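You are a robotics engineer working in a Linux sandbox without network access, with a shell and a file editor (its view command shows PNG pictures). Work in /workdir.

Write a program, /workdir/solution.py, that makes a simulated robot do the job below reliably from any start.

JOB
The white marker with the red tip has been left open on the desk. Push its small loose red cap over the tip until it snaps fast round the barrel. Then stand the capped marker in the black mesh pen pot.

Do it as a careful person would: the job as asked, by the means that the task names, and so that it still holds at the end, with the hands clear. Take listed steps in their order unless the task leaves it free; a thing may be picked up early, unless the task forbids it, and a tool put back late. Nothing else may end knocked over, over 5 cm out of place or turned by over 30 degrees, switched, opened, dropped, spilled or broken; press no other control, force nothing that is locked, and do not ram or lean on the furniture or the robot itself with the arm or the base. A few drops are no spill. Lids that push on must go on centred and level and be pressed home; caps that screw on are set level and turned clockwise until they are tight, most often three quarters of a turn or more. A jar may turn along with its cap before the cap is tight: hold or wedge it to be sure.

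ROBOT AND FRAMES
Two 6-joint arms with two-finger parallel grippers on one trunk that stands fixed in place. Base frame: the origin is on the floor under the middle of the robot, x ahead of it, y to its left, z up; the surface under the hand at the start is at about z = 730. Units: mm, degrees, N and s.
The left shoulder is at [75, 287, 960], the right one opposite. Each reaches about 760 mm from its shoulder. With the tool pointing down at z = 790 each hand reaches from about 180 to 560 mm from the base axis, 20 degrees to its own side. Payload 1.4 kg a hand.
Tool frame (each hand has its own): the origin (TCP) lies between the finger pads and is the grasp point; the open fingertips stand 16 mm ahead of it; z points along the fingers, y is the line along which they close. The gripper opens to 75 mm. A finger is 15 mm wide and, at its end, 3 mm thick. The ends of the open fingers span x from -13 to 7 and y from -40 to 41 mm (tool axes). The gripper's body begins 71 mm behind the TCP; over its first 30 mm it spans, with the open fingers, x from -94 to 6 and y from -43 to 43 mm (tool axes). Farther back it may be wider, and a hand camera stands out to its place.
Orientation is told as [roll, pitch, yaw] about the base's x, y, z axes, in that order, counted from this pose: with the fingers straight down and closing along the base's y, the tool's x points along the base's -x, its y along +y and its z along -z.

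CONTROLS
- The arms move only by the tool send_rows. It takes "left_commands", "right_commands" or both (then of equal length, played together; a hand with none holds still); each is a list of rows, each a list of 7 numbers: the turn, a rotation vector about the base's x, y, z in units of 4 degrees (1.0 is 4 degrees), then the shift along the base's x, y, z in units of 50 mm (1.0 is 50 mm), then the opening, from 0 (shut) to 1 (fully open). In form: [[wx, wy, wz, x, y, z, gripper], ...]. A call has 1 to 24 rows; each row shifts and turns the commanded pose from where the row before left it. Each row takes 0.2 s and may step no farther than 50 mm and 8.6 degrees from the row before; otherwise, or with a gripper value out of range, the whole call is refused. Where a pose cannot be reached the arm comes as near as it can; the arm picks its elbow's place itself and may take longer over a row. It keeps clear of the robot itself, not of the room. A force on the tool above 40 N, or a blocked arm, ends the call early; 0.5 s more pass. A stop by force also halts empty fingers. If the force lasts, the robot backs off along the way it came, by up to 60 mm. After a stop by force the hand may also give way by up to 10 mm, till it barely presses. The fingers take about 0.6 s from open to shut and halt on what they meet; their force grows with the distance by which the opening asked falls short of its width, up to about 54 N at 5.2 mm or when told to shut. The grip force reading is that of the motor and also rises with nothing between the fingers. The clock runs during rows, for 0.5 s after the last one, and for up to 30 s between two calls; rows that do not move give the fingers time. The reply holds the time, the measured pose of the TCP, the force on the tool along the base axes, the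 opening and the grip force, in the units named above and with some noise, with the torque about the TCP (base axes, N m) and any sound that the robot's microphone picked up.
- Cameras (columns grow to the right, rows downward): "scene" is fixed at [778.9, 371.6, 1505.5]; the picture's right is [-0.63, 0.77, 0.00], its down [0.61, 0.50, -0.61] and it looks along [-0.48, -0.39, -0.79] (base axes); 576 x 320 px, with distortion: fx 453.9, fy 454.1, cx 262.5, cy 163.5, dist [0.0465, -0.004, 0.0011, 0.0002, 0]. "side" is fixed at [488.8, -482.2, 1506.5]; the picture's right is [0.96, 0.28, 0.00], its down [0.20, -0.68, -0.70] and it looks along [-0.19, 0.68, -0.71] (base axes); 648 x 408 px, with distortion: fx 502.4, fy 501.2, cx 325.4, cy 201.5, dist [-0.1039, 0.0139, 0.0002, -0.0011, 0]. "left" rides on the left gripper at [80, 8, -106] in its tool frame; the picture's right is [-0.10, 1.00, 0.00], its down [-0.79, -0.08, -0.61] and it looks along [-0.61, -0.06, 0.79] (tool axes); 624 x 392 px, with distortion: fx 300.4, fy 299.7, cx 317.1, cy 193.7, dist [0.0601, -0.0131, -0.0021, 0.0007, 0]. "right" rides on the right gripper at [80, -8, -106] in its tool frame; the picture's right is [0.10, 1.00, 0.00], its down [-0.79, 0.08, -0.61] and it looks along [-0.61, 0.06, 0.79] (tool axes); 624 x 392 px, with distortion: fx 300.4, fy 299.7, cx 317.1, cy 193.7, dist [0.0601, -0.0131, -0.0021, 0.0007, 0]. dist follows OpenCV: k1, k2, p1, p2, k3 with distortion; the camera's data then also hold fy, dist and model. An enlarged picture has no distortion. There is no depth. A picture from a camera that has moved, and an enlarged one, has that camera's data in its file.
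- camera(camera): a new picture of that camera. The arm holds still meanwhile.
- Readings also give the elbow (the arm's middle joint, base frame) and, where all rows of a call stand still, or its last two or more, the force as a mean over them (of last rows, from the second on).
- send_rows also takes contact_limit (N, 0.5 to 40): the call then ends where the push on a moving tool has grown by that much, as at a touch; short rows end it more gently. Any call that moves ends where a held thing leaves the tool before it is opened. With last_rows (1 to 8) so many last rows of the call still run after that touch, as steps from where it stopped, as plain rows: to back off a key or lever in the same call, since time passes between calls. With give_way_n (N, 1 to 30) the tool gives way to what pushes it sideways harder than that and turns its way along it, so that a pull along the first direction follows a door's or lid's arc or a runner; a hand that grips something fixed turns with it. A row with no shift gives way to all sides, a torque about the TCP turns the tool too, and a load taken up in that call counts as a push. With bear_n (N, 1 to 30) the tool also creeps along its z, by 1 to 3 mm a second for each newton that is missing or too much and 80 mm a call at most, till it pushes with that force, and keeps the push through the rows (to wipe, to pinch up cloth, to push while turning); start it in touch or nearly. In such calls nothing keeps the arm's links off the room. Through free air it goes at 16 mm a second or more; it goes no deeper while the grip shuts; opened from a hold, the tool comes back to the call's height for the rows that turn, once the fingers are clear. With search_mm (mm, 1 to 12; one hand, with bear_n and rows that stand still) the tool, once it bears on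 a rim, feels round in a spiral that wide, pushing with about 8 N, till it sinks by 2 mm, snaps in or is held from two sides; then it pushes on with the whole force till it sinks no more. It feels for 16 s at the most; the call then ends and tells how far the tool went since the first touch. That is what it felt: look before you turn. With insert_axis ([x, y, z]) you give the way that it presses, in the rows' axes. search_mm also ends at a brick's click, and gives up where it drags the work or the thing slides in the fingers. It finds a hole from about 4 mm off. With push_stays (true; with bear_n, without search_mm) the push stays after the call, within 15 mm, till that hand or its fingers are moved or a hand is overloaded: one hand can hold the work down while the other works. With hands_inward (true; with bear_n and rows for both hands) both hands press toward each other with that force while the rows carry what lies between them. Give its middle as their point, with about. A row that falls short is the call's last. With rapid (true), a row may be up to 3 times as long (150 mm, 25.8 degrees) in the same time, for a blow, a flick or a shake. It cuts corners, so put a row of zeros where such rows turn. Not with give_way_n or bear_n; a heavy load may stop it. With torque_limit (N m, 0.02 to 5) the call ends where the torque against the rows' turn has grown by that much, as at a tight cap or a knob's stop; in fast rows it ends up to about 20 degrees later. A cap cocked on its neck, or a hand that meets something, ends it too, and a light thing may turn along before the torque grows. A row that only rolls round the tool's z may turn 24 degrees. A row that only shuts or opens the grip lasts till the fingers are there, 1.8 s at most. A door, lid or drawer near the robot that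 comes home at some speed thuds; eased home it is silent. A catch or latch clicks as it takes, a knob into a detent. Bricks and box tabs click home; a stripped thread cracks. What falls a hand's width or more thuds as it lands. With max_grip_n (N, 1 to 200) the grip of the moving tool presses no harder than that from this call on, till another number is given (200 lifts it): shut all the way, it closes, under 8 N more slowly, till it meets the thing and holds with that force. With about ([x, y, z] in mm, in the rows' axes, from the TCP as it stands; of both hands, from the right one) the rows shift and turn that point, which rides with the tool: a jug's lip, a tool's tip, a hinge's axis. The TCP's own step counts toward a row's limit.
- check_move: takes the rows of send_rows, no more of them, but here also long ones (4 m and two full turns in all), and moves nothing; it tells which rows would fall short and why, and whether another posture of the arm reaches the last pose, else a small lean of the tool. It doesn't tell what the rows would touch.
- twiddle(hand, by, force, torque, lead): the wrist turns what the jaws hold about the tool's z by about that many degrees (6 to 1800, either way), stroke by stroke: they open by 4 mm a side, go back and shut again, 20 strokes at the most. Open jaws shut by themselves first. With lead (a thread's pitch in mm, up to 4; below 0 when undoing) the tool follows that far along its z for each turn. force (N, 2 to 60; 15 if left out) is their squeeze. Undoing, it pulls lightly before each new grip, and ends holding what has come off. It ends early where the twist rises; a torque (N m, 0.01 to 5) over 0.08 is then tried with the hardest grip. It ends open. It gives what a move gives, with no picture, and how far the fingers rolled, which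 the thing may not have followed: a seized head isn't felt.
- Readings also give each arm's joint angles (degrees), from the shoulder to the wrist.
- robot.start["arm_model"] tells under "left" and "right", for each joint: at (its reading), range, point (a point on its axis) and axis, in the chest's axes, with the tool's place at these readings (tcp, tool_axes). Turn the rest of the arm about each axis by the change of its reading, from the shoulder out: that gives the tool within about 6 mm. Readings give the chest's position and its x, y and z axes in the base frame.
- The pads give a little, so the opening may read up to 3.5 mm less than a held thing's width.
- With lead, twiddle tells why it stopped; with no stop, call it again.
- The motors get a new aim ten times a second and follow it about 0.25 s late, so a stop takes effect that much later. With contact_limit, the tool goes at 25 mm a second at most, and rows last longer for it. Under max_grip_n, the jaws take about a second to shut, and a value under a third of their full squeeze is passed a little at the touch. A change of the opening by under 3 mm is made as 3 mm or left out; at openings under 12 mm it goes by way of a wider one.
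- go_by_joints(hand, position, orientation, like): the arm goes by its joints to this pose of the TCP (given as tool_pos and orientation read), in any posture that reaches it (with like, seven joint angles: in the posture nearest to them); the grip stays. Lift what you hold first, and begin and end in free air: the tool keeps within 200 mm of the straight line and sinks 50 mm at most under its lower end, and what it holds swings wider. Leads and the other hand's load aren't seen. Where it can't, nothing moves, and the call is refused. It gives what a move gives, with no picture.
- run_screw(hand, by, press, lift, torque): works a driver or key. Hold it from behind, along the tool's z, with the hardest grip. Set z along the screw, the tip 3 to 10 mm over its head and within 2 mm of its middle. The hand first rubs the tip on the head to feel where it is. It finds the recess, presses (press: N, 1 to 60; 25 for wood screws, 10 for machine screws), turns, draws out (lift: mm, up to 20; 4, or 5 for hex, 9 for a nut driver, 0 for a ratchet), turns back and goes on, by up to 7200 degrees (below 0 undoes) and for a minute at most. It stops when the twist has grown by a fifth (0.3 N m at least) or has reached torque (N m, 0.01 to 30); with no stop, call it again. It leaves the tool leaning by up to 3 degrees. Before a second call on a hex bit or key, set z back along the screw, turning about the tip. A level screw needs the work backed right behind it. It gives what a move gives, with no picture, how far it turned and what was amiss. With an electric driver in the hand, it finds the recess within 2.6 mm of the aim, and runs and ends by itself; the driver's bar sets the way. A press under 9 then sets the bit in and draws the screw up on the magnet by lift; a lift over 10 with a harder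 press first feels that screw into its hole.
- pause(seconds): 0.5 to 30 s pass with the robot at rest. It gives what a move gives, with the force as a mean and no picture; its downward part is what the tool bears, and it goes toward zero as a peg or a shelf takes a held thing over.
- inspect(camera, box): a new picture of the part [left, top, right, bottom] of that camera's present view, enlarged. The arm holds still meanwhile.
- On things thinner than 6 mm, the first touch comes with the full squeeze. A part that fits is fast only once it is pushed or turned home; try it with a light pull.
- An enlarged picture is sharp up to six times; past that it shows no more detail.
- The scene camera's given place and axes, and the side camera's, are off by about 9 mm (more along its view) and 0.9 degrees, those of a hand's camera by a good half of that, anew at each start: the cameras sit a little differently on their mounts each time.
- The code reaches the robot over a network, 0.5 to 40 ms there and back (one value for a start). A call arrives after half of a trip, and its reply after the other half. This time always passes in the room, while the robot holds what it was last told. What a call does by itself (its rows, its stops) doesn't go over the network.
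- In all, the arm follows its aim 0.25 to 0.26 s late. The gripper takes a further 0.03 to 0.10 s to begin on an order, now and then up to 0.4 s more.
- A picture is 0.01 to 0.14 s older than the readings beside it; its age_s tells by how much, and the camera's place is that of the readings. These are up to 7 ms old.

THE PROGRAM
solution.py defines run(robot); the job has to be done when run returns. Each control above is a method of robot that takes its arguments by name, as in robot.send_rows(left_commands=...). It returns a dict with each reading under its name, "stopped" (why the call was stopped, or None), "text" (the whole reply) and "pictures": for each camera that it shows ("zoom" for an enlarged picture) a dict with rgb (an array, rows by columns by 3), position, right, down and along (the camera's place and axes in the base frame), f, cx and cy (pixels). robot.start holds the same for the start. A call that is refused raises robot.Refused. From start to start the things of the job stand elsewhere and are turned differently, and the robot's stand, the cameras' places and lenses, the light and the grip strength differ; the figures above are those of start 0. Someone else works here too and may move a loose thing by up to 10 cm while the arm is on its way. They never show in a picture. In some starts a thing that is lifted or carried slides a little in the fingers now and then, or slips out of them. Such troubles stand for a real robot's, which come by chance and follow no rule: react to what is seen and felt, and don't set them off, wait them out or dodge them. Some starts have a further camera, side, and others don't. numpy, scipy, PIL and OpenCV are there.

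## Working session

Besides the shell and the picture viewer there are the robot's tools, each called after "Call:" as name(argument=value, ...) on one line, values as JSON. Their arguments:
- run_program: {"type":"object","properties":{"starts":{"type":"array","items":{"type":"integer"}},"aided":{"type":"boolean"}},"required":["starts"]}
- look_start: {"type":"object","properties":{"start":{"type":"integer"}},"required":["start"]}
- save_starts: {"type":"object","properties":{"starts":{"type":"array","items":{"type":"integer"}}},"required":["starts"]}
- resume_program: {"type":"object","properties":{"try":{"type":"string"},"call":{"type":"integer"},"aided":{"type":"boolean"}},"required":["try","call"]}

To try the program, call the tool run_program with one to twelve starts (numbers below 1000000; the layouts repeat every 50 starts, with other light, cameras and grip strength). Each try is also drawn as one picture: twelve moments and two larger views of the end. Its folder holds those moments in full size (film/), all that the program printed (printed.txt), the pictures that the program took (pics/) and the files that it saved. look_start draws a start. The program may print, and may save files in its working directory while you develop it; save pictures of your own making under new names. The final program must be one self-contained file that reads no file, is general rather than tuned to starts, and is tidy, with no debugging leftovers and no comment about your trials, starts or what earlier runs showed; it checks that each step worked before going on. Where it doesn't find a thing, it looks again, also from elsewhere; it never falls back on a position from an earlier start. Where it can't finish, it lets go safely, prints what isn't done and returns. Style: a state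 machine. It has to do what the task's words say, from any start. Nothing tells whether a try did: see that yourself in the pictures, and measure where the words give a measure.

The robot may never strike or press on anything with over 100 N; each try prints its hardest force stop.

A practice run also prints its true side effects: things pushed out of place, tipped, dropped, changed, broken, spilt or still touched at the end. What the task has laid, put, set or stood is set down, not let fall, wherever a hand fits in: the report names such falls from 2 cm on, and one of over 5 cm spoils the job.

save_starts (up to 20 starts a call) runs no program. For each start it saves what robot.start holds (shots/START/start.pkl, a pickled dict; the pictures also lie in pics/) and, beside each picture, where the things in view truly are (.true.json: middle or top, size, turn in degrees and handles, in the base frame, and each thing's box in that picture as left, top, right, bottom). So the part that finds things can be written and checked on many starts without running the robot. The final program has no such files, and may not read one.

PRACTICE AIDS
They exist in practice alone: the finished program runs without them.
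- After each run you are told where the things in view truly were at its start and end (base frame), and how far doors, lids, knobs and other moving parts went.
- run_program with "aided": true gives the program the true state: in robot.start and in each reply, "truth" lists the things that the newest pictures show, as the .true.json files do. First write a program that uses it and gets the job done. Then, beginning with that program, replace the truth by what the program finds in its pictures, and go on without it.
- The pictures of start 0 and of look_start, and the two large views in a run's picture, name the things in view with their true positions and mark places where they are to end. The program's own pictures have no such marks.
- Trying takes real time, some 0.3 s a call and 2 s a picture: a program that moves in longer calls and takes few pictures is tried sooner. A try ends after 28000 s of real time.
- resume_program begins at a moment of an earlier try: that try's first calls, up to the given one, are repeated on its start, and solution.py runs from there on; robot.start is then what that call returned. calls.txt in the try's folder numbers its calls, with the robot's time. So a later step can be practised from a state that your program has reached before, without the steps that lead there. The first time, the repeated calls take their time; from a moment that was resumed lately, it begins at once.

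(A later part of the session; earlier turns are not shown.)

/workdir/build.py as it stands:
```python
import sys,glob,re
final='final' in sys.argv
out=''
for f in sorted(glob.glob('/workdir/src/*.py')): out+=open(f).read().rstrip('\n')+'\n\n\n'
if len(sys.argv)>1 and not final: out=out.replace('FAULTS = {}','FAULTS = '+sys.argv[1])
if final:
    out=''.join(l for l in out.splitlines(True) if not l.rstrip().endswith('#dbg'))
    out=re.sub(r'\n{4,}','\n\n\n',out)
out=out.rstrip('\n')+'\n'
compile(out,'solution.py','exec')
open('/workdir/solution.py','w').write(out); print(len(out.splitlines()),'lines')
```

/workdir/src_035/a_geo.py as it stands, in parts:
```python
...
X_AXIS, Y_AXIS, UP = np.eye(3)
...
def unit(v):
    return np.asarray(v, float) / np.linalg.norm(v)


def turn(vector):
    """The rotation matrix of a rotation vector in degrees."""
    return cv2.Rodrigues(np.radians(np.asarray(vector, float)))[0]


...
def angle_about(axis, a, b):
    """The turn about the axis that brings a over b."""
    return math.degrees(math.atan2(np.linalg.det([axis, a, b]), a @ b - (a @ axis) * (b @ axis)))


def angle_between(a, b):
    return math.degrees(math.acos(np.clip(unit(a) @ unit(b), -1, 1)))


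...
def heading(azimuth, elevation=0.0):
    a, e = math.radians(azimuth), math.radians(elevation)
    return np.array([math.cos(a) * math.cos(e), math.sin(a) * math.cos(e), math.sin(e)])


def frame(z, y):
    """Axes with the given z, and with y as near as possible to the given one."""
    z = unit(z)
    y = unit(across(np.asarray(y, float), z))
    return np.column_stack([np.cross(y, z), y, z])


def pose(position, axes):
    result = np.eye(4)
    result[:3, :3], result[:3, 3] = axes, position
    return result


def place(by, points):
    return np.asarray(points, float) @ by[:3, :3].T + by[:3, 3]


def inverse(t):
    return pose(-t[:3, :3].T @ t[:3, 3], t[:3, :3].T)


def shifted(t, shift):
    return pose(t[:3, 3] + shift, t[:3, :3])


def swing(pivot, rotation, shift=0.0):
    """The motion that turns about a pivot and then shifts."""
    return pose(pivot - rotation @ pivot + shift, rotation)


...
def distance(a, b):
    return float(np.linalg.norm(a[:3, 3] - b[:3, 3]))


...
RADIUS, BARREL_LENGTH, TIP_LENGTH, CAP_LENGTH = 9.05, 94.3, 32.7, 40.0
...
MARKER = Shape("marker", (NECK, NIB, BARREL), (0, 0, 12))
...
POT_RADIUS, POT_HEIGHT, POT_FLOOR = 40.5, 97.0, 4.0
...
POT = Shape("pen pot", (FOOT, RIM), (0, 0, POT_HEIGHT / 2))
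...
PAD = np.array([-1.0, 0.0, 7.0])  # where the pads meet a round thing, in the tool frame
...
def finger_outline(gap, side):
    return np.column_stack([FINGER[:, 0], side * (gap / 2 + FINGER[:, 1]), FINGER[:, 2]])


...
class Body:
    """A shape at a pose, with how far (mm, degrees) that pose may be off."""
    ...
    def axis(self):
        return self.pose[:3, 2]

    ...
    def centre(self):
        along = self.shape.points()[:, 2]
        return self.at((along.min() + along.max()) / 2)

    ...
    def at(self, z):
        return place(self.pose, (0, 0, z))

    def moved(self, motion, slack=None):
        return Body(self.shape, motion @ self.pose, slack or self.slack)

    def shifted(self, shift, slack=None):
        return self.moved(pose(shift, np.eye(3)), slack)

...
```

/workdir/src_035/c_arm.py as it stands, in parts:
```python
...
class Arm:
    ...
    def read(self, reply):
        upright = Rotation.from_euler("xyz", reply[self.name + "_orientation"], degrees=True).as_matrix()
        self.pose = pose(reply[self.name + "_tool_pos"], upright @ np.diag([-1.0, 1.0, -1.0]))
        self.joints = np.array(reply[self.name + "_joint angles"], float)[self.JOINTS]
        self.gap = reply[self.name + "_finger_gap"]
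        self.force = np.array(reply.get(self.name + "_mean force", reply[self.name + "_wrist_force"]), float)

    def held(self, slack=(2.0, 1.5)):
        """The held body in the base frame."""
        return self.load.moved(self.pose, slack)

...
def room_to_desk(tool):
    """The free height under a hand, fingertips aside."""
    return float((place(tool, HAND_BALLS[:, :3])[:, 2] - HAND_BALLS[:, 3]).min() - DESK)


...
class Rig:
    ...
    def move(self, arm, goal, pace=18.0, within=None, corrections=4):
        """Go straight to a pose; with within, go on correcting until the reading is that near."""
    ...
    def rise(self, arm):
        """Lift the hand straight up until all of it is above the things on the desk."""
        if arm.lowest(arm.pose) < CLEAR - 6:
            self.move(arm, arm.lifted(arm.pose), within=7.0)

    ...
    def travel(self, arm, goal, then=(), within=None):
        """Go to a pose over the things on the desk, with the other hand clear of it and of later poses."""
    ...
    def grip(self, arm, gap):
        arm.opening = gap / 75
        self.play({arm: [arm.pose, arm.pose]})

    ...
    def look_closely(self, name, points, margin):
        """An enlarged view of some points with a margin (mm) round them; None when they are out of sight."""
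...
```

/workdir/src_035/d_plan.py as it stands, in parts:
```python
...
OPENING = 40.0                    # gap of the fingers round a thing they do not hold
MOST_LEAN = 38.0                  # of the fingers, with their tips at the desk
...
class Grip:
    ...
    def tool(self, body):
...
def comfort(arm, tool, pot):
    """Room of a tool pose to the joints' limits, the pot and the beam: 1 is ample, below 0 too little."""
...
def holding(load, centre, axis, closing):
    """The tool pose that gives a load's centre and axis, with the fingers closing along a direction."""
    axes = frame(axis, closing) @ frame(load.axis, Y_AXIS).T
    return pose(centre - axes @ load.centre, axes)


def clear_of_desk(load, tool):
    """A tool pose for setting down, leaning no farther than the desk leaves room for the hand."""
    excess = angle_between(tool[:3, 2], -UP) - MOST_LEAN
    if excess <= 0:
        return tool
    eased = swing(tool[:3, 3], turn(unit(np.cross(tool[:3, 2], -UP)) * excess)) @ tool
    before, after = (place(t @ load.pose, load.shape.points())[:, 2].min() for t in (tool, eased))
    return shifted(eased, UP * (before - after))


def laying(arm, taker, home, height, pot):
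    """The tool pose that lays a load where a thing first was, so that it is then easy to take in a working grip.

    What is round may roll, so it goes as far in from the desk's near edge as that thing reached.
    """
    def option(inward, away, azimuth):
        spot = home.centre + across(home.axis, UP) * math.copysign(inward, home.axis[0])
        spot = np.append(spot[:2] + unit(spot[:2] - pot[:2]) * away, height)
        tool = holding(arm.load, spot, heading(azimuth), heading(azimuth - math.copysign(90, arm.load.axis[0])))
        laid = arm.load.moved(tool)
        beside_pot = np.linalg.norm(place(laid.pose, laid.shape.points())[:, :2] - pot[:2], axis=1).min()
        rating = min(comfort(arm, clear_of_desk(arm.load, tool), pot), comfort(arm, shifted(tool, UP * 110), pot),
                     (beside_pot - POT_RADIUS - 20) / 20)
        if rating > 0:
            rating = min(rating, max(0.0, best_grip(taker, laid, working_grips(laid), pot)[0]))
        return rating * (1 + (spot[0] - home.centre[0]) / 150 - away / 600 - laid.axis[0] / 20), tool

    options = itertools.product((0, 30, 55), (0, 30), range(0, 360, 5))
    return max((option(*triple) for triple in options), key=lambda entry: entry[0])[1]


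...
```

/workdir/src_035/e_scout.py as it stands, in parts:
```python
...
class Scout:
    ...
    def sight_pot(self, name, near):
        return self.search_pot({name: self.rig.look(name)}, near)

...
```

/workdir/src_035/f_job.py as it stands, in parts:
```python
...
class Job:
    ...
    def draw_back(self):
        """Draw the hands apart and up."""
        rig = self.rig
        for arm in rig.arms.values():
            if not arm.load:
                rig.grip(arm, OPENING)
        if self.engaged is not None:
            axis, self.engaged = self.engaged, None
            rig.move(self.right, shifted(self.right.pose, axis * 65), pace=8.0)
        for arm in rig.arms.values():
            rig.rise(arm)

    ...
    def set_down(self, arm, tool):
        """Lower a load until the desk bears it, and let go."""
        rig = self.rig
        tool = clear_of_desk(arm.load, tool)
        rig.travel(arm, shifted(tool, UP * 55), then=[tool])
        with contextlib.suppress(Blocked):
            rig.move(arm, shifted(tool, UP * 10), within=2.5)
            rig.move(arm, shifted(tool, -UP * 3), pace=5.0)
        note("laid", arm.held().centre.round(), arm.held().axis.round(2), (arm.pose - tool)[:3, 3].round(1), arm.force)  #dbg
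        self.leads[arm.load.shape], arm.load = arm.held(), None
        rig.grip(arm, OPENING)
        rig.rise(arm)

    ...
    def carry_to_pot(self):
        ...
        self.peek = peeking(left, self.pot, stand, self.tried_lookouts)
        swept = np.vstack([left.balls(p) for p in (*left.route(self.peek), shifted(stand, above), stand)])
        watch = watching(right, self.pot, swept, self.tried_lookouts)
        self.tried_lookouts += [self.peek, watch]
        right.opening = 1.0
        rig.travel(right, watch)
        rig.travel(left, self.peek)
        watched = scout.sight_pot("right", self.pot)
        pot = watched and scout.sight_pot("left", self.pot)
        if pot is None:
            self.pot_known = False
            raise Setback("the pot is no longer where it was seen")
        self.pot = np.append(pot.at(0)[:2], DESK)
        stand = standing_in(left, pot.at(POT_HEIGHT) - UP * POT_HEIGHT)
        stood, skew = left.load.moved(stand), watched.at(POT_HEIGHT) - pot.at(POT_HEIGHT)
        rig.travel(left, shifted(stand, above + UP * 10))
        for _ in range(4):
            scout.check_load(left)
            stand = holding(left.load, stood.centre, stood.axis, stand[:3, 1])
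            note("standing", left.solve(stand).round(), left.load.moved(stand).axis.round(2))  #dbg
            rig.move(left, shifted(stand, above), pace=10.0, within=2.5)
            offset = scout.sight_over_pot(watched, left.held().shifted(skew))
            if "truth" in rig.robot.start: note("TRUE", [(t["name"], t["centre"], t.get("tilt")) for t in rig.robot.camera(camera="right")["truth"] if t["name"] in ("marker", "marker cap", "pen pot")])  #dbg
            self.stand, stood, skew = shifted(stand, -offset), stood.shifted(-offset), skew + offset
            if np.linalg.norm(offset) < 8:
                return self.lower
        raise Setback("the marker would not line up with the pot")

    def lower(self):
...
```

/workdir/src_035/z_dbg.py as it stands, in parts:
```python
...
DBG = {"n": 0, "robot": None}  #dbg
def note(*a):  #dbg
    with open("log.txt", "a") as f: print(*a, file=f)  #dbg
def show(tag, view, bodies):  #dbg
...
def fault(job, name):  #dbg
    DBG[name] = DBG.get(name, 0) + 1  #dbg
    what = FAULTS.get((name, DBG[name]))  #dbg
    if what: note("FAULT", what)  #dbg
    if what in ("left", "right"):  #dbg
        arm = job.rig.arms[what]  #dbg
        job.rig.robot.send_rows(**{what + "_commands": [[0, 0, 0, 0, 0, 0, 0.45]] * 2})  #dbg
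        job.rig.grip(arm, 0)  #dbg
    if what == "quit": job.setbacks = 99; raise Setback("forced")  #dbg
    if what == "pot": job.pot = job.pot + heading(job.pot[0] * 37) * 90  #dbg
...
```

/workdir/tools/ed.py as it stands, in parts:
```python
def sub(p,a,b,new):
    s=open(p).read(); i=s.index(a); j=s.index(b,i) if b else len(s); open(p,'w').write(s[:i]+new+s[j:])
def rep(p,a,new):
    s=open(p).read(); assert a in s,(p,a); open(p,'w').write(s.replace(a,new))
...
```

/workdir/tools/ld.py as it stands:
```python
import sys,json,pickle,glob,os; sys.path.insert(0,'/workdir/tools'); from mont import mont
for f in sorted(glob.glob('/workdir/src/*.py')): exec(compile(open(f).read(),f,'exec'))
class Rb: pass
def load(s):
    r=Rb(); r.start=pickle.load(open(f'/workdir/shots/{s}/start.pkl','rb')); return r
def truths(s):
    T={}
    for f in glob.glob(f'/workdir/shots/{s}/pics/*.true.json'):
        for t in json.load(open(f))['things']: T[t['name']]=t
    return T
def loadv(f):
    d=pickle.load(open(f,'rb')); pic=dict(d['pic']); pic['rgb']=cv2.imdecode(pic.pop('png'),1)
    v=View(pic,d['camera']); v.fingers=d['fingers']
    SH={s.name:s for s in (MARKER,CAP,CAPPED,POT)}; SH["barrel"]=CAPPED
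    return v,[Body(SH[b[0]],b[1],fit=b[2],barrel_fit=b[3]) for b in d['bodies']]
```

```bash
cd /workdir && cat tools/ed.py && python3 - <<'E'
exec(open('tools/ed.py').read())
# data collection for the fixed cameras (debug lines only)
rep(J,'''        pot = watched and scout.sight_pot("left", self.pot)
''','''        pot = watched and scout.sight_pot("left", self.pot)
        fixed = {name: scout.sight_pot(name, self.pot) for name in rig.fixed}  #dbg
''')
rep(J,'''            if "truth" in rig.robot.start: note("TRUE", [(t["name"], t["centre"], t.get("tilt")) for t in rig.robot.camera(camera="right")["truth"] if t["name"] in ("marker", "marker cap", "pen pot")])  #dbg
            self.stand,''','''            if "truth" in rig.robot.start: note("TRUE", [(t["name"], t["centre"], t.get("tilt")) for t in rig.robot.camera(camera="right")["truth"] if t["name"] in ("marker", "marker cap", "pen pot")])  #dbg
            for name, fp in fixed.items():  #dbg
                if fp is None: note("FIX", name, "no pot"); continue  #dbg
                m = left.held().shifted(fp.at(POT_HEIGHT) - pot.at(POT_HEIGHT))  #dbg
                show("fix" + name, rig.look_closely(name, np.vstack([place(fp.pose, POT.points()), m.at(0)]), 20), [fp, m]); note("FIX", name, DBG["n"], (left.held().at(-BARREL_LENGTH) - pot.at(POT_HEIGHT)).round(1).tolist())  #dbg
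            self.stand,''')

# set a tilted load down end first, then let it swivel flat
sub(P,'def clear_of_desk(load, tool):','def laying(','''def leaning_less(load, tool):
    """Two tool poses that set a load down as the given one would, but leave the hand room above the desk.

    If the load is then tilted, the first puts its low end on the desk and the second swivels it flat between the pads.
    """
    excess = max(0.0, angle_between(tool[:3, 2], -UP) - MOST_LEAN)
    last = swing(place(tool, PAD), turn(unit(np.cross(tool[:3, 2], -UP) + 1e-9) * excess)) @ tool
    points = place(load.pose, load.shape.points())
    low = points[place(last, points)[:, 2].argmin()]
    return shifted(last, place(tool, low) - place(last, low)), last


''')
rep(P,'comfort(arm, clear_of_desk(arm.load, tool), pot)','comfort(arm, leaning_less(arm.load, tool)[1], pot)')
sub(J,'        tool = clear_of_desk(arm.load, tool)','        rig.grip(arm, OPENING)\n        rig.rise(arm)\n\n    def put_back','''        first, last = leaning_less(arm.load, tool)
        rig.travel(arm, shifted(first, UP * 55), then=[first, last])
        with contextlib.suppress(Blocked):
            rig.move(arm, shifted(first, UP * 10), within=2.5)
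            rig.move(arm, shifted(last, -UP * 3), pace=5.0)
        note("laid", arm.held().centre.round(), arm.held().axis.round(2), round(distance(first, last)), (arm.pose - last)[:3, 3].round(1), arm.force)  #dbg
        self.leads[arm.load.shape], arm.load = arm.load.moved(arm.pose @ inverse(last) @ tool), None
''')
E
git diff --no-index src_035 src | grep '^[+-]' | cut -c1-170; python3 build.py
```

```text
def sub(p,a,b,new):
    s=open(p).read(); i=s.index(a); j=s.index(b,i) if b else len(s); open(p,'w').write(s[:i]+new+s[j:])
def rep(p,a,new):
    s=open(p).read(); assert a in s,(p,a); open(p,'w').write(s.replace(a,new))
G,V,A,P,S,J=['/workdir/src/'+n for n in 'a_geo.py b_vis.py c_arm.py d_plan.py e_scout.py f_job.py'.split()]
1717 linesbash: git: command not found
```

```bash
cd /workdir && python3 - <<'E'
exec(open('tools/ed.py').read())
rep(P,'''    excess = max(0.0, angle_between(tool[:3, 2], -UP) - MOST_LEAN)
    last = swing(place(tool, PAD), turn(unit(np.cross(tool[:3, 2], -UP) + 1e-9) * excess)) @ tool
''','''    lean = angle_about(tool[:3, 1], -UP, tool[:3, 2])
    last = swing(place(tool, PAD), turn(tool[:3, 1] * (np.clip(lean, -MOST_LEAN, MOST_LEAN) - lean))) @ tool
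''')
E
python3 build.py; diff -r src_035 src | grep '^[<>]' | cut -c1-150 | head -50
cat > tools/t31.py <<'E'
exec(open('/workdir/tools/ld.py').read())
for ax in ([0.25,0,-0.97],[0.55,0,-0.83],[0.98,0,-0.2],[0.3,0,0.95]):
    ax=unit(ax); load=Body(MARKER,pose(PAD+ax*15.5,frame(ax,Y_AXIS)))
    tool=holding(load,np.array([380,0,739.]),heading(200),heading(200-90))
    f,l=leaning_less(load,tool)
    print(round(angle_between(tool[:3,2],-UP)),round(angle_between(l[:3,2],-UP)),(f-l)[:3,3].round(1),place(f@load.pose,MARKER.points())[:,2].min().round(1),place(l,finger_outline(17,1))[:,2].min().round(1), round(room_to_desk(l)))
E
python3 tools/t31.py
```

```text
1717 lines
< def clear_of_desk(load, tool):
<     """A tool pose for setting down, leaning no farther than the desk leaves room for the hand."""
<     excess = angle_between(tool[:3, 2], -UP) - MOST_LEAN
<     if excess <= 0:
<         return tool
<     eased = swing(tool[:3, 3], turn(unit(np.cross(tool[:3, 2], -UP)) * excess)) @ tool
<     before, after = (place(t @ load.pose, load.shape.points())[:, 2].min() for t in (tool, eased))
<     return shifted(eased, UP * (before - after))
> def leaning_less(load, tool):
>     """Two tool poses that set a load down as the given one would, but leave the hand room above the desk.
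> 
>     If the load is then tilted, the first puts its low end on the desk and the second swivels it flat between the pads.
>     """
>     lean = angle_about(tool[:3, 1], -UP, tool[:3, 2])
>     last = swing(place(tool, PAD), turn(tool[:3, 1] * (np.clip(lean, -MOST_LEAN, MOST_LEAN) - lean))) @ tool
>     points = place(load.pose, load.shape.points())
>     low = points[place(last, points)[:, 2].argmin()]
>     return shifted(last, place(tool, low) - place(last, low)), last
<         rating = min(comfort(arm, clear_of_desk(arm.load, tool), pot), comfort(arm, shifted(tool, UP * 110), pot),
>         rating = min(comfort(arm, leaning_less(arm.load, tool)[1], pot), comfort(arm, shifted(tool, UP * 110), pot),
<         tool = clear_of_desk(arm.load, tool)
<         rig.travel(arm, shifted(tool, UP * 55), then=[tool])
>         first, last = leaning_less(arm.load, tool)
>         rig.travel(arm, shifted(first, UP * 55), then=[first, last])
<             rig.move(arm, shifted(tool, UP * 10), within=2.5)
<             rig.move(arm, shifted(tool, -UP * 3), pace=5.0)
<         note("laid", arm.held().centre.round(), arm.held().axis.round(2), (arm.pose - tool)[:3, 3].round(1), arm.force)  #dbg
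<         self.leads[arm.load.shape], arm.load = arm.held(), None
>             rig.move(arm, shifted(first, UP * 10), within=2.5)
>             rig.move(arm, shifted(last, -UP * 3), pace=5.0)
>         note("laid", arm.held().centre.round(), arm.held().axis.round(2), round(distance(first, last)), (arm.pose - last)[:3, 3].round(1), arm.force
>         self.leads[arm.load.shape], arm.load = arm.load.moved(arm.pose @ inverse(last) @ tool), None
>         fixed = {name: scout.sight_pot(name, self.pot) for name in rig.fixed}  #dbg
>             for name, fp in fixed.items():  #dbg
>                 if fp is None: note("FIX", name, "no pot"); continue  #dbg
>                 m = left.held().shifted(fp.at(POT_HEIGHT) - pot.at(POT_HEIGHT))  #dbg
>                 show("fix" + name, rig.look_closely(name, np.vstack([place(fp.pose, POT.points()), m.at(0)]), 20), [fp, m]); note("FIX", name, DBG["
76 38 [20.5  7.5 46.1] 729.9 727.3 13
56 38 [ 6.5  2.4 24.5] 730.0 727.3 13
12 12 [0. 0. 0.] 730.0 728.3 15
72 38 [-8.4 -3.1 27.1] 738.1 729.3 4
```

```bash
cd /workdir && python3 - <<'E'
exec(open('tools/ed.py').read())
rep('/workdir/src/z_dbg.py','''    if what == "quit"''','''    if what == "tilt":  #dbg
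        def forced(load, tool):  #dbg
            ls = [swing(place(tool, PAD), turn(tool[:3, 1] * a)) @ tool for a in (-33, 33)]  #dbg
            last = max(ls, key=lambda t: load.moved(t).axis[2])  #dbg
            points = place(load.pose, load.shape.points()); low = points[place(last, points)[:, 2].argmin()]  #dbg
            return shifted(last, place(tool, low) - place(last, low)), last  #dbg
        globals()["leaning_less"] = forced  #dbg
    if what == "quit"''')
E
python3 build.py "{('turn_round',1):'tilt'}"
```

```text
1724 lines
```

Call:
run_program(starts=[127,128,129,130,131,132,133,134], aided=true)

```text
start 127: the program ran to its end; ended at 162 s after 125 calls; force stops 0; side effects: none; picture: runs/038_start127/film.png
truly, at the start (base frame, mm): marker middle [316.0, 79.0, 739.0], turned -90.0 degrees; pen pot middle [551.0, 131.0, 779.0], turned -95.0 degrees; marker cap middle [400.0, -82.0, 750.0], turned -90.0 degrees; dial middle [500.0, -20.0, 778.0], turned to 0.0 degrees (shut 0.0, open 355.0); headphones middle [350.0, -320.0, 767.0], turned -70.0 degrees; ink pad lid middle [310.0, 340.0, 742.0], turned to -0.0 degrees (shut 0.0, open 170.0); ink pad middle [314.0, 340.0, 735.0], turned -90.0 degrees; kitchen timer middle [500.0, -20.0, 747.0], turned -90.0 degrees; pencil middle [530.0, -200.0, 734.0], turned -80.0 degrees; eraser middle [510.0, -280.0, 736.0], turned -65.0 degrees
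truly, at the end (base frame, mm): marker middle [552.0, 119.0, 797.0], turned 74.0 degrees; pen pot middle [551.0, 131.0, 779.0], turned -95.0 degrees; dial middle [500.0, -20.0, 778.0], turned to 0.0 degrees (shut 0.0, open 355.0); kitchen timer middle [500.0, -20.0, 747.0], turned -90.0 degrees; marker cap middle [552.0, 118.0, 849.0], turned -69.0 degrees; pencil middle [530.0, -200.0, 734.0], turned -80.0 degrees; eraser middle [510.0, -280.0, 736.0], turned -65.0 degrees; hole punch lever middle [730.0, -141.0, 788.0], turned to -0.0 degrees (shut 0.0, open 16.0); headphones middle [350.0, -320.0, 767.0], turned -70.0 degrees; stapler arm middle [711.0, 40.0, 771.0], turned to -0.0 degrees (shut 0.0, open 9.0); hole punch middle [740.0, -140.0, 749.0], turned -85.0 degrees; ink pad lid middle [310.0, 340.0, 742.0], turned to -0.0 degrees (shut 0.0, open 170.0); ink pad middle [314.0, 340.0, 735.0], turned -90.0 degrees; stapler middle [710.0, 40.0, 746.0], turned -10.0 degrees; calculator middle [620.0, -350.0, 740.0], turned -98.0 degrees
truly, parts that move: dial turns from 0 (shut) to 355 (open) degrees: 0 at the start, 0 to 0 on the way, 0 at the end; ink pad lid turns from 0 (shut) to 170 (open) degrees: -0 at the start, -0 to -0 on the way, -0 at the end; hole punch lever turns from 0 (shut) to 16 (open) degrees: -0 at the start, -0 to -0 on the way, -0 at the end; stapler arm turns from 0 (shut) to 9 (open) degrees: -0 at the start, -0 to -0 on the way, -0 at the end
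Done: the capped marker stands in the pot.

start 128: the program ran to its end; ended at 209 s after 183 calls; force stops 0; side effects: none; picture: runs/038_start128/film.png
truly, at the start (base frame, mm): marker middle [366.0, 29.0, 739.0], turned -90.0 degrees; pen pot middle [684.0, 101.0, 779.0], turned -136.0 degrees; ink pad lid middle [360.0, 290.0, 742.0], turned to -0.0 degrees (shut 0.0, open 170.0); ink pad middle [364.0, 290.0, 735.0], turned -90.0 degrees; marker cap middle [450.0, -132.0, 750.0], turned -90.0 degrees; dial middle [550.0, -70.0, 778.0], turned to 0.0 degrees (shut 0.0, open 355.0); headphones middle [400.0, -370.0, 767.0], turned -70.0 degrees; kitchen timer middle [550.0, -70.0, 747.0], turned -90.0 degrees; desk bell middle [340.0, 510.0, 761.0], turned -90.0 degrees
truly, at the end (base frame, mm): marker middle [687.0, 103.0, 797.0], turned 75.0 degrees; pen pot middle [684.0, 101.0, 779.0], turned -136.0 degrees; dial middle [550.0, -70.0, 778.0], turned to 0.0 degrees (shut 0.0, open 355.0); marker cap middle [688.0, 102.0, 849.0], turned -63.0 degrees; kitchen timer middle [550.0, -70.0, 747.0], turned -90.0 degrees; headphones middle [400.0, -370.0, 767.0], turned -70.0 degrees; stapler arm middle [761.0, -10.0, 771.0], turned to -0.0 degrees (shut 0.0, open 9.0); ink pad lid middle [360.0, 290.0, 742.0], turned to -0.0 degrees (shut 0.0, open 170.0); ink pad middle [364.0, 290.0, 735.0], turned -90.0 degrees; pencil middle [580.0, -250.0, 734.0], turned -80.0 degrees; eraser middle [560.0, -330.0, 736.0], turned -65.0 degrees; stapler middle [760.0, -10.0, 746.0], turned -10.0 degrees; rubber stamp middle [750.0, 230.0, 769.0], turned 0.0 degrees; hole punch lever middle [780.0, -191.0, 788.0], turned to -0.0 degrees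 (shut 0.0, open 16.0)
truly, parts that move: ink pad lid turns from 0 (shut) to 170 (open) degrees: -0 at the start, -0 to -0 on the way, -0 at the end; dial turns from 0 (shut) to 355 (open) degrees: 0 at the start, 0 to 0 on the way, 0 at the end; hole punch lever turns from 0 (shut) to 16 (open) degrees: -0 at the start, -0 to -0 on the way, -0 at the end; stapler arm turns from 0 (shut) to 9 (open) degrees: -0 at the start, -0 to -0 on the way, -0 at the end
Done: the capped marker stands in the pot.

start 129: the program ran to its end; ended at 188 s after 159 calls; force stops 0; side effects: none; picture: runs/038_start129/film.png
truly, at the start (base frame, mm): marker middle [367.0, 79.0, 739.0], turned -90.0 degrees; pen pot middle [535.0, 189.0, 779.0], turned -24.0 degrees; ink pad lid middle [360.0, 340.0, 742.0], turned to -0.0 degrees (shut 0.0, open 170.0); ink pad middle [364.0, 340.0, 735.0], turned -90.0 degrees; marker cap middle [450.0, -82.0, 750.0], turned -90.0 degrees; headphones middle [400.0, -320.0, 767.0], turned -70.0 degrees; dial middle [550.0, -20.0, 778.0], turned to 0.0 degrees (shut 0.0, open 355.0); kitchen timer middle [550.0, -20.0, 747.0], turned -90.0 degrees; desk bell middle [340.0, 560.0, 761.0], turned -90.0 degrees; pencil middle [580.0, -200.0, 734.0], turned -80.0 degrees
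truly, at the end (base frame, mm): marker middle [558.0, 181.0, 797.0], turned -70.0 degrees; pen pot middle [541.0, 187.0, 779.0], turned -23.0 degrees; marker cap middle [572.0, 174.0, 847.0], turned -58.0 degrees; dial middle [550.0, -20.0, 778.0], turned to 0.0 degrees (shut 0.0, open 355.0); kitchen timer middle [550.0, -20.0, 747.0], turned -90.0 degrees; ink pad lid middle [360.0, 340.0, 742.0], turned to -0.0 degrees (shut 0.0, open 170.0); ink pad middle [364.0, 340.0, 735.0], turned -90.0 degrees; headphones middle [400.0, -320.0, 767.0], turned -70.0 degrees; pencil middle [580.0, -200.0, 734.0], turned -80.0 degrees; stapler arm middle [761.0, 40.0, 771.0], turned to -0.0 degrees (shut 0.0, open 9.0); rubber stamp middle [750.0, 280.0, 769.0], turned 0.0 degrees
truly, parts that move: ink pad lid turns from 0 (shut) to 170 (open) degrees: -0 at the start, -0 to -0 on the way, -0 at the end; dial turns from 0 (shut) to 355 (open) degrees: 0 at the start, 0 to 0 on the way, 0 at the end; hole punch lever turns from 0 (shut) to 16 (open) degrees: -0 at the start, -0 to -0 on the way, -0 at the end; stapler arm turns from 0 (shut) to 9 (open) degrees: -0 at the start, -0 to -0 on the way, -0 at the end
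Done: the capped marker stands in the pot.

start 130: the program ran to its end; ended at 195 s after 170 calls; force stops 0; side effects: none; picture: runs/038_start130/film.png
truly, at the start (base frame, mm): marker middle [367.0, 29.0, 739.0], turned -90.0 degrees; pen pot middle [565.0, 93.0, 779.0], turned -155.0 degrees; ink pad lid middle [360.0, 290.0, 742.0], turned to -0.0 degrees (shut 0.0, open 170.0); ink pad middle [364.0, 290.0, 735.0], turned -90.0 degrees; marker cap middle [450.0, -132.0, 750.0], turned -90.0 degrees; dial middle [550.0, -70.0, 778.0], turned to 0.0 degrees (shut 0.0, open 355.0); kitchen timer middle [550.0, -70.0, 747.0], turned -90.0 degrees; headphones middle [400.0, -370.0, 767.0], turned -70.0 degrees
truly, at the end (base frame, mm): marker middle [570.0, 91.0, 797.0], turned 78.0 degrees; pen pot middle [565.0, 93.0, 779.0], turned -155.0 degrees; dial middle [550.0, -70.0, 778.0], turned to 0.0 degrees (shut 0.0, open 355.0); kitchen timer middle [550.0, -70.0, 747.0], turned -90.0 degrees; marker cap middle [571.0, 89.0, 849.0], turned -64.0 degrees; pencil middle [580.0, -250.0, 734.0], turned -80.0 degrees; eraser middle [560.0, -330.0, 736.0], turned -65.0 degrees; headphones middle [400.0, -370.0, 767.0], turned -70.0 degrees; ink pad lid middle [360.0, 290.0, 742.0], turned to -0.0 degrees (shut 0.0, open 170.0); ink pad middle [364.0, 290.0, 735.0], turned -90.0 degrees; hole punch lever middle [780.0, -191.0, 788.0], turned to -0.0 degrees (shut 0.0, open 16.0); stapler arm middle [761.0, -10.0, 771.0], turned to -0.0 degrees (shut 0.0, open 9.0); stapler middle [760.0, -10.0, 746.0], turned -10.0 degrees; hole punch middle [790.0, -190.0, 749.0], turned -85.0 degrees; calculator middle [670.0, -400.0, 740.0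], turned -98.0 degrees
truly, parts that move: ink pad lid turns from 0 (shut) to 170 (open) degrees: -0 at the start, -0 to -0 on the way, -0 at the end; dial turns from 0 (shut) to 355 (open) degrees: 0 at the start, 0 to 0 on the way, 0 at the end; hole punch lever turns from 0 (shut) to 16 (open) degrees: -0 at the start, -0 to -0 on the way, -0 at the end; stapler arm turns from 0 (shut) to 9 (open) degrees: -0 at the start, -0 to -0 on the way, -0 at the end
Done: the capped marker stands in the pot.

start 131: the program ran to its end; ended at 197 s after 175 calls; force stops 1, the hardest at 40 N; side effects: none; picture: runs/038_start131/film.png
truly, at the start (base frame, mm): marker middle [317.0, 29.0, 739.0], turned -90.0 degrees; pen pot middle [578.0, 140.0, 779.0], turned 21.0 degrees; marker cap middle [400.0, -132.0, 750.0], turned -90.0 degrees; dial middle [500.0, -70.0, 778.0], turned to 0.0 degrees (shut 0.0, open 355.0); ink pad lid middle [310.0, 290.0, 742.0], turned to -0.0 degrees (shut 0.0, open 170.0); ink pad middle [314.0, 290.0, 735.0], turned -90.0 degrees; kitchen timer middle [500.0, -70.0, 747.0], turned -90.0 degrees; headphones middle [350.0, -370.0, 767.0], turned -70.0 degrees; pencil middle [530.0, -250.0, 734.0], turned -80.0 degrees
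truly, at the end (base frame, mm): marker middle [578.0, 144.0, 797.0], turned -96.0 degrees; pen pot middle [578.0, 140.0, 779.0], turned 21.0 degrees; marker cap middle [578.0, 143.0, 849.0], turned -67.0 degrees; dial middle [500.0, -70.0, 778.0], turned to 0.0 degrees (shut 0.0, open 355.0); kitchen timer middle [500.0, -70.0, 747.0], turned -90.0 degrees; pencil middle [530.0, -250.0, 734.0], turned -80.0 degrees; eraser middle [510.0, -330.0, 736.0], turned -65.0 degrees; ink pad lid middle [310.0, 290.0, 742.0], turned to -0.0 degrees (shut 0.0, open 170.0); ink pad middle [314.0, 290.0, 735.0], turned -90.0 degrees; headphones middle [350.0, -370.0, 767.0], turned -70.0 degrees; hole punch lever middle [730.0, -191.0, 788.0], turned to -0.0 degrees (shut 0.0, open 16.0); stapler arm middle [711.0, -10.0, 771.0], turned to -0.0 degrees (shut 0.0, open 9.0); calculator middle [620.0, -400.0, 740.0], turned -98.0 degrees; hole punch middle [740.0, -190.0, 749.0], turned -85.0 degrees; rubber stamp middle [700.0, 230.0, 769.0], turned 0.0 degrees; stapler middle [710.0, -10.0, 746.0], turned -10.0 degrees
truly, parts that move: dial turns from 0 (shut) to 355 (open) degrees: 0 at the start, 0 to 0 on the way, 0 at the end; ink pad lid turns from 0 (shut) to 170 (open) degrees: -0 at the start, -0 to -0 on the way, -0 at the end; hole punch lever turns from 0 (shut) to 16 (open) degrees: -0 at the start, -0 to -0 on the way, -0 at the end; stapler arm turns from 0 (shut) to 9 (open) degrees: -0 at the start, -0 to -0 on the way, -0 at the end
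Done: the capped marker stands in the pot.

start 132: the program ran to its end; ended at 292 s after 275 calls; force stops 0; side effects: none; picture: runs/038_start132/film.png
truly, at the start (base frame, mm): marker middle [366.0, 29.0, 739.0], turned -90.0 degrees; pen pot middle [628.0, 247.0, 779.0], turned -4.0 degrees; ink pad lid middle [360.0, 290.0, 742.0], turned to -0.0 degrees (shut 0.0, open 170.0); ink pad middle [364.0, 290.0, 735.0], turned -90.0 degrees; marker cap middle [450.0, -132.0, 750.0], turned -90.0 degrees; dial middle [550.0, -70.0, 778.0], turned to 0.0 degrees (shut 0.0, open 355.0); kitchen timer middle [550.0, -70.0, 747.0], turned -90.0 degrees; headphones middle [400.0, -370.0, 767.0], turned -70.0 degrees; desk bell middle [340.0, 510.0, 761.0], turned -90.0 degrees
truly, at the end (base frame, mm): marker middle [634.0, 245.0, 797.0], turned -169.0 degrees; pen pot middle [628.0, 247.0, 779.0], turned -3.0 degrees; marker cap middle [635.0, 246.0, 849.0], turned 33.0 degrees; dial middle [550.0, -70.0, 778.0], turned to 0.0 degrees (shut 0.0, open 355.0); ink pad lid middle [360.0, 290.0, 742.0], turned to -0.0 degrees (shut 0.0, open 170.0); kitchen timer middle [550.0, -70.0, 747.0], turned -90.0 degrees; ink pad middle [364.0, 290.0, 735.0], turned -90.0 degrees; pencil middle [580.0, -250.0, 734.0], turned -80.0 degrees; eraser middle [560.0, -330.0, 736.0], turned -65.0 degrees; rubber stamp middle [750.0, 230.0, 769.0], turned 0.0 degrees; hole punch lever middle [780.0, -191.0, 788.0], turned to -0.0 degrees (shut 0.0, open 16.0); headphones middle [400.0, -370.0, 767.0], turned -70.0 degrees; stapler arm middle [761.0, -10.0, 771.0], turned to -0.0 degrees (shut 0.0, open 9.0); hole punch middle [790.0, -190.0,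 749.0], turned -85.0 degrees; calculator middle [670.0, -400.0, 740.0], turned -98.0 degrees; stapler middle [760.0, -10.0, 746.0], turned -10.0 degrees
truly, parts that move: ink pad lid turns from 0 (shut) to 170 (open) degrees: -0 at the start, -0 to -0 on the way, -0 at the end; dial turns from 0 (shut) to 355 (open) degrees: 0 at the start, 0 to 0 on the way, 0 at the end; hole punch lever turns from 0 (shut) to 16 (open) degrees: -0 at the start, -0 to -0 on the way, -0 at the end; stapler arm turns from 0 (shut) to 9 (open) degrees: -0 at the start, -0 to -0 on the way, -0 at the end
Done: the capped marker stands in the pot.

start 133: the program ran to its end; ended at 179 s after 138 calls; force stops 0; side effects: none; picture: runs/038_start133/film.png
truly, at the start (base frame, mm): marker middle [367.0, 29.0, 739.0], turned -90.0 degrees; pen pot middle [569.0, 91.0, 779.0], turned 22.0 degrees; marker cap middle [450.0, -132.0, 750.0], turned -90.0 degrees; dial middle [550.0, -70.0, 778.0], turned to 0.0 degrees (shut 0.0, open 355.0); ink pad lid middle [360.0, 290.0, 742.0], turned to -0.0 degrees (shut 0.0, open 170.0); headphones middle [400.0, -370.0, 767.0], turned -70.0 degrees; ink pad middle [364.0, 290.0, 735.0], turned -90.0 degrees; kitchen timer middle [550.0, -70.0, 747.0], turned -90.0 degrees; pencil middle [580.0, -250.0, 734.0], turned -80.0 degrees; eraser middle [560.0, -330.0, 736.0], turned -65.0 degrees
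truly, at the end (base frame, mm): marker middle [578.0, 91.0, 797.0], turned 74.0 degrees; pen pot middle [569.0, 91.0, 779.0], turned 22.0 degrees; dial middle [550.0, -70.0, 778.0], turned to 0.0 degrees (shut 0.0, open 355.0); marker cap middle [578.0, 90.0, 849.0], turned -66.0 degrees; kitchen timer middle [550.0, -70.0, 747.0], turned -90.0 degrees; pencil middle [580.0, -250.0, 734.0], turned -80.0 degrees; eraser middle [560.0, -330.0, 736.0], turned -65.0 degrees; ink pad lid middle [360.0, 290.0, 742.0], turned to -0.0 degrees (shut 0.0, open 170.0); ink pad middle [364.0, 290.0, 735.0], turned -90.0 degrees; headphones middle [400.0, -370.0, 767.0], turned -70.0 degrees; hole punch lever middle [780.0, -191.0, 788.0], turned to -0.0 degrees (shut 0.0, open 16.0); stapler arm middle [761.0, -10.0, 771.0], turned to -0.0 degrees (shut 0.0, open 9.0); stapler middle [760.0, -10.0, 746.0], turned -10.0 degrees; hole punch middle [790.0, -190.0, 749.0], turned -85.0 degrees; calculator middle [670.0, -400.0, 740.0], turned -98.0 degrees; rubber stamp middle [750.0, 230.0, 769.0], turned 0.0 degrees
truly, parts that move: dial turns from 0 (shut) to 355 (open) degrees: 0 at the start, 0 to 0 on the way, 0 at the end; ink pad lid turns from 0 (shut) to 170 (open) degrees: -0 at the start, -0 to -0 on the way, -0 at the end; hole punch lever turns from 0 (shut) to 16 (open) degrees: -0 at the start, -0 to -0 on the way, -0 at the end; stapler arm turns from 0 (shut) to 9 (open) degrees: -0 at the start, -0 to -0 on the way, -0 at the end
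Done: the capped marker stands in the pot.

start 134: the program ran to its end; ended at 172 s after 150 calls; force stops 0; side effects: none; picture: runs/038_start134/film.png
truly, at the start (base frame, mm): marker middle [366.0, -21.0, 739.0], turned -90.0 degrees; pen pot middle [643.0, 39.0, 779.0], turned -112.0 degrees; marker cap middle [450.0, -182.0, 750.0], turned -90.0 degrees; ink pad lid middle [360.0, 240.0, 742.0], turned to -0.0 degrees (shut 0.0, open 170.0); ink pad middle [364.0, 240.0, 735.0], turned -90.0 degrees; dial middle [550.0, -120.0, 778.0], turned to 0.0 degrees (shut 0.0, open 355.0); headphones middle [400.0, -420.0, 767.0], turned -70.0 degrees; kitchen timer middle [550.0, -120.0, 747.0], turned -90.0 degrees; pencil middle [580.0, -300.0, 734.0], turned -80.0 degrees; eraser middle [560.0, -380.0, 736.0], turned -65.0 degrees
truly, at the end (base frame, mm): marker middle [641.0, 32.0, 797.0], turned 55.0 degrees; pen pot middle [642.0, 40.0, 779.0], turned -112.0 degrees; dial middle [550.0, -120.0, 778.0], turned to 0.0 degrees (shut 0.0, open 355.0); kitchen timer middle [550.0, -120.0, 747.0], turned -90.0 degrees; marker cap middle [642.0, 31.0, 849.0], turned -76.0 degrees; pencil middle [580.0, -300.0, 734.0], turned -80.0 degrees; eraser middle [560.0, -380.0, 736.0], turned -65.0 degrees; hole punch lever middle [780.0, -241.0, 788.0], turned to -0.0 degrees (shut 0.0, open 16.0); stapler arm middle [761.0, -60.0, 771.0], turned to -0.0 degrees (shut 0.0, open 9.0); ink pad lid middle [360.0, 240.0, 742.0], turned to -0.0 degrees (shut 0.0, open 170.0); ink pad middle [364.0, 240.0, 735.0], turned -90.0 degrees; stapler middle [760.0, -60.0, 746.0], turned -10.0 degrees; hole punch middle [790.0, -240.0, 749.0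], turned -85.0 degrees; headphones middle [400.0, -420.0, 767.0], turned -70.0 degrees; calculator middle [670.0, -450.0, 740.0], turned -98.0 degrees; rubber stamp middle [750.0, 180.0, 769.0], turned 0.0 degrees
truly, parts that move: ink pad lid turns from 0 (shut) to 170 (open) degrees: -0 at the start, -0 to -0 on the way, -0 at the end; dial turns from 0 (shut) to 355 (open) degrees: 0 at the start, 0 to 0 on the way, 0 at the end; hole punch lever turns from 0 (shut) to 16 (open) degrees: -0 at the start, -0 to -0 on the way, -0 at the end; stapler arm turns from 0 (shut) to 9 (open) degrees: -0 at the start, -0 to -0 on the way, -0 at the end
Done: the capped marker stands in the pot.
```

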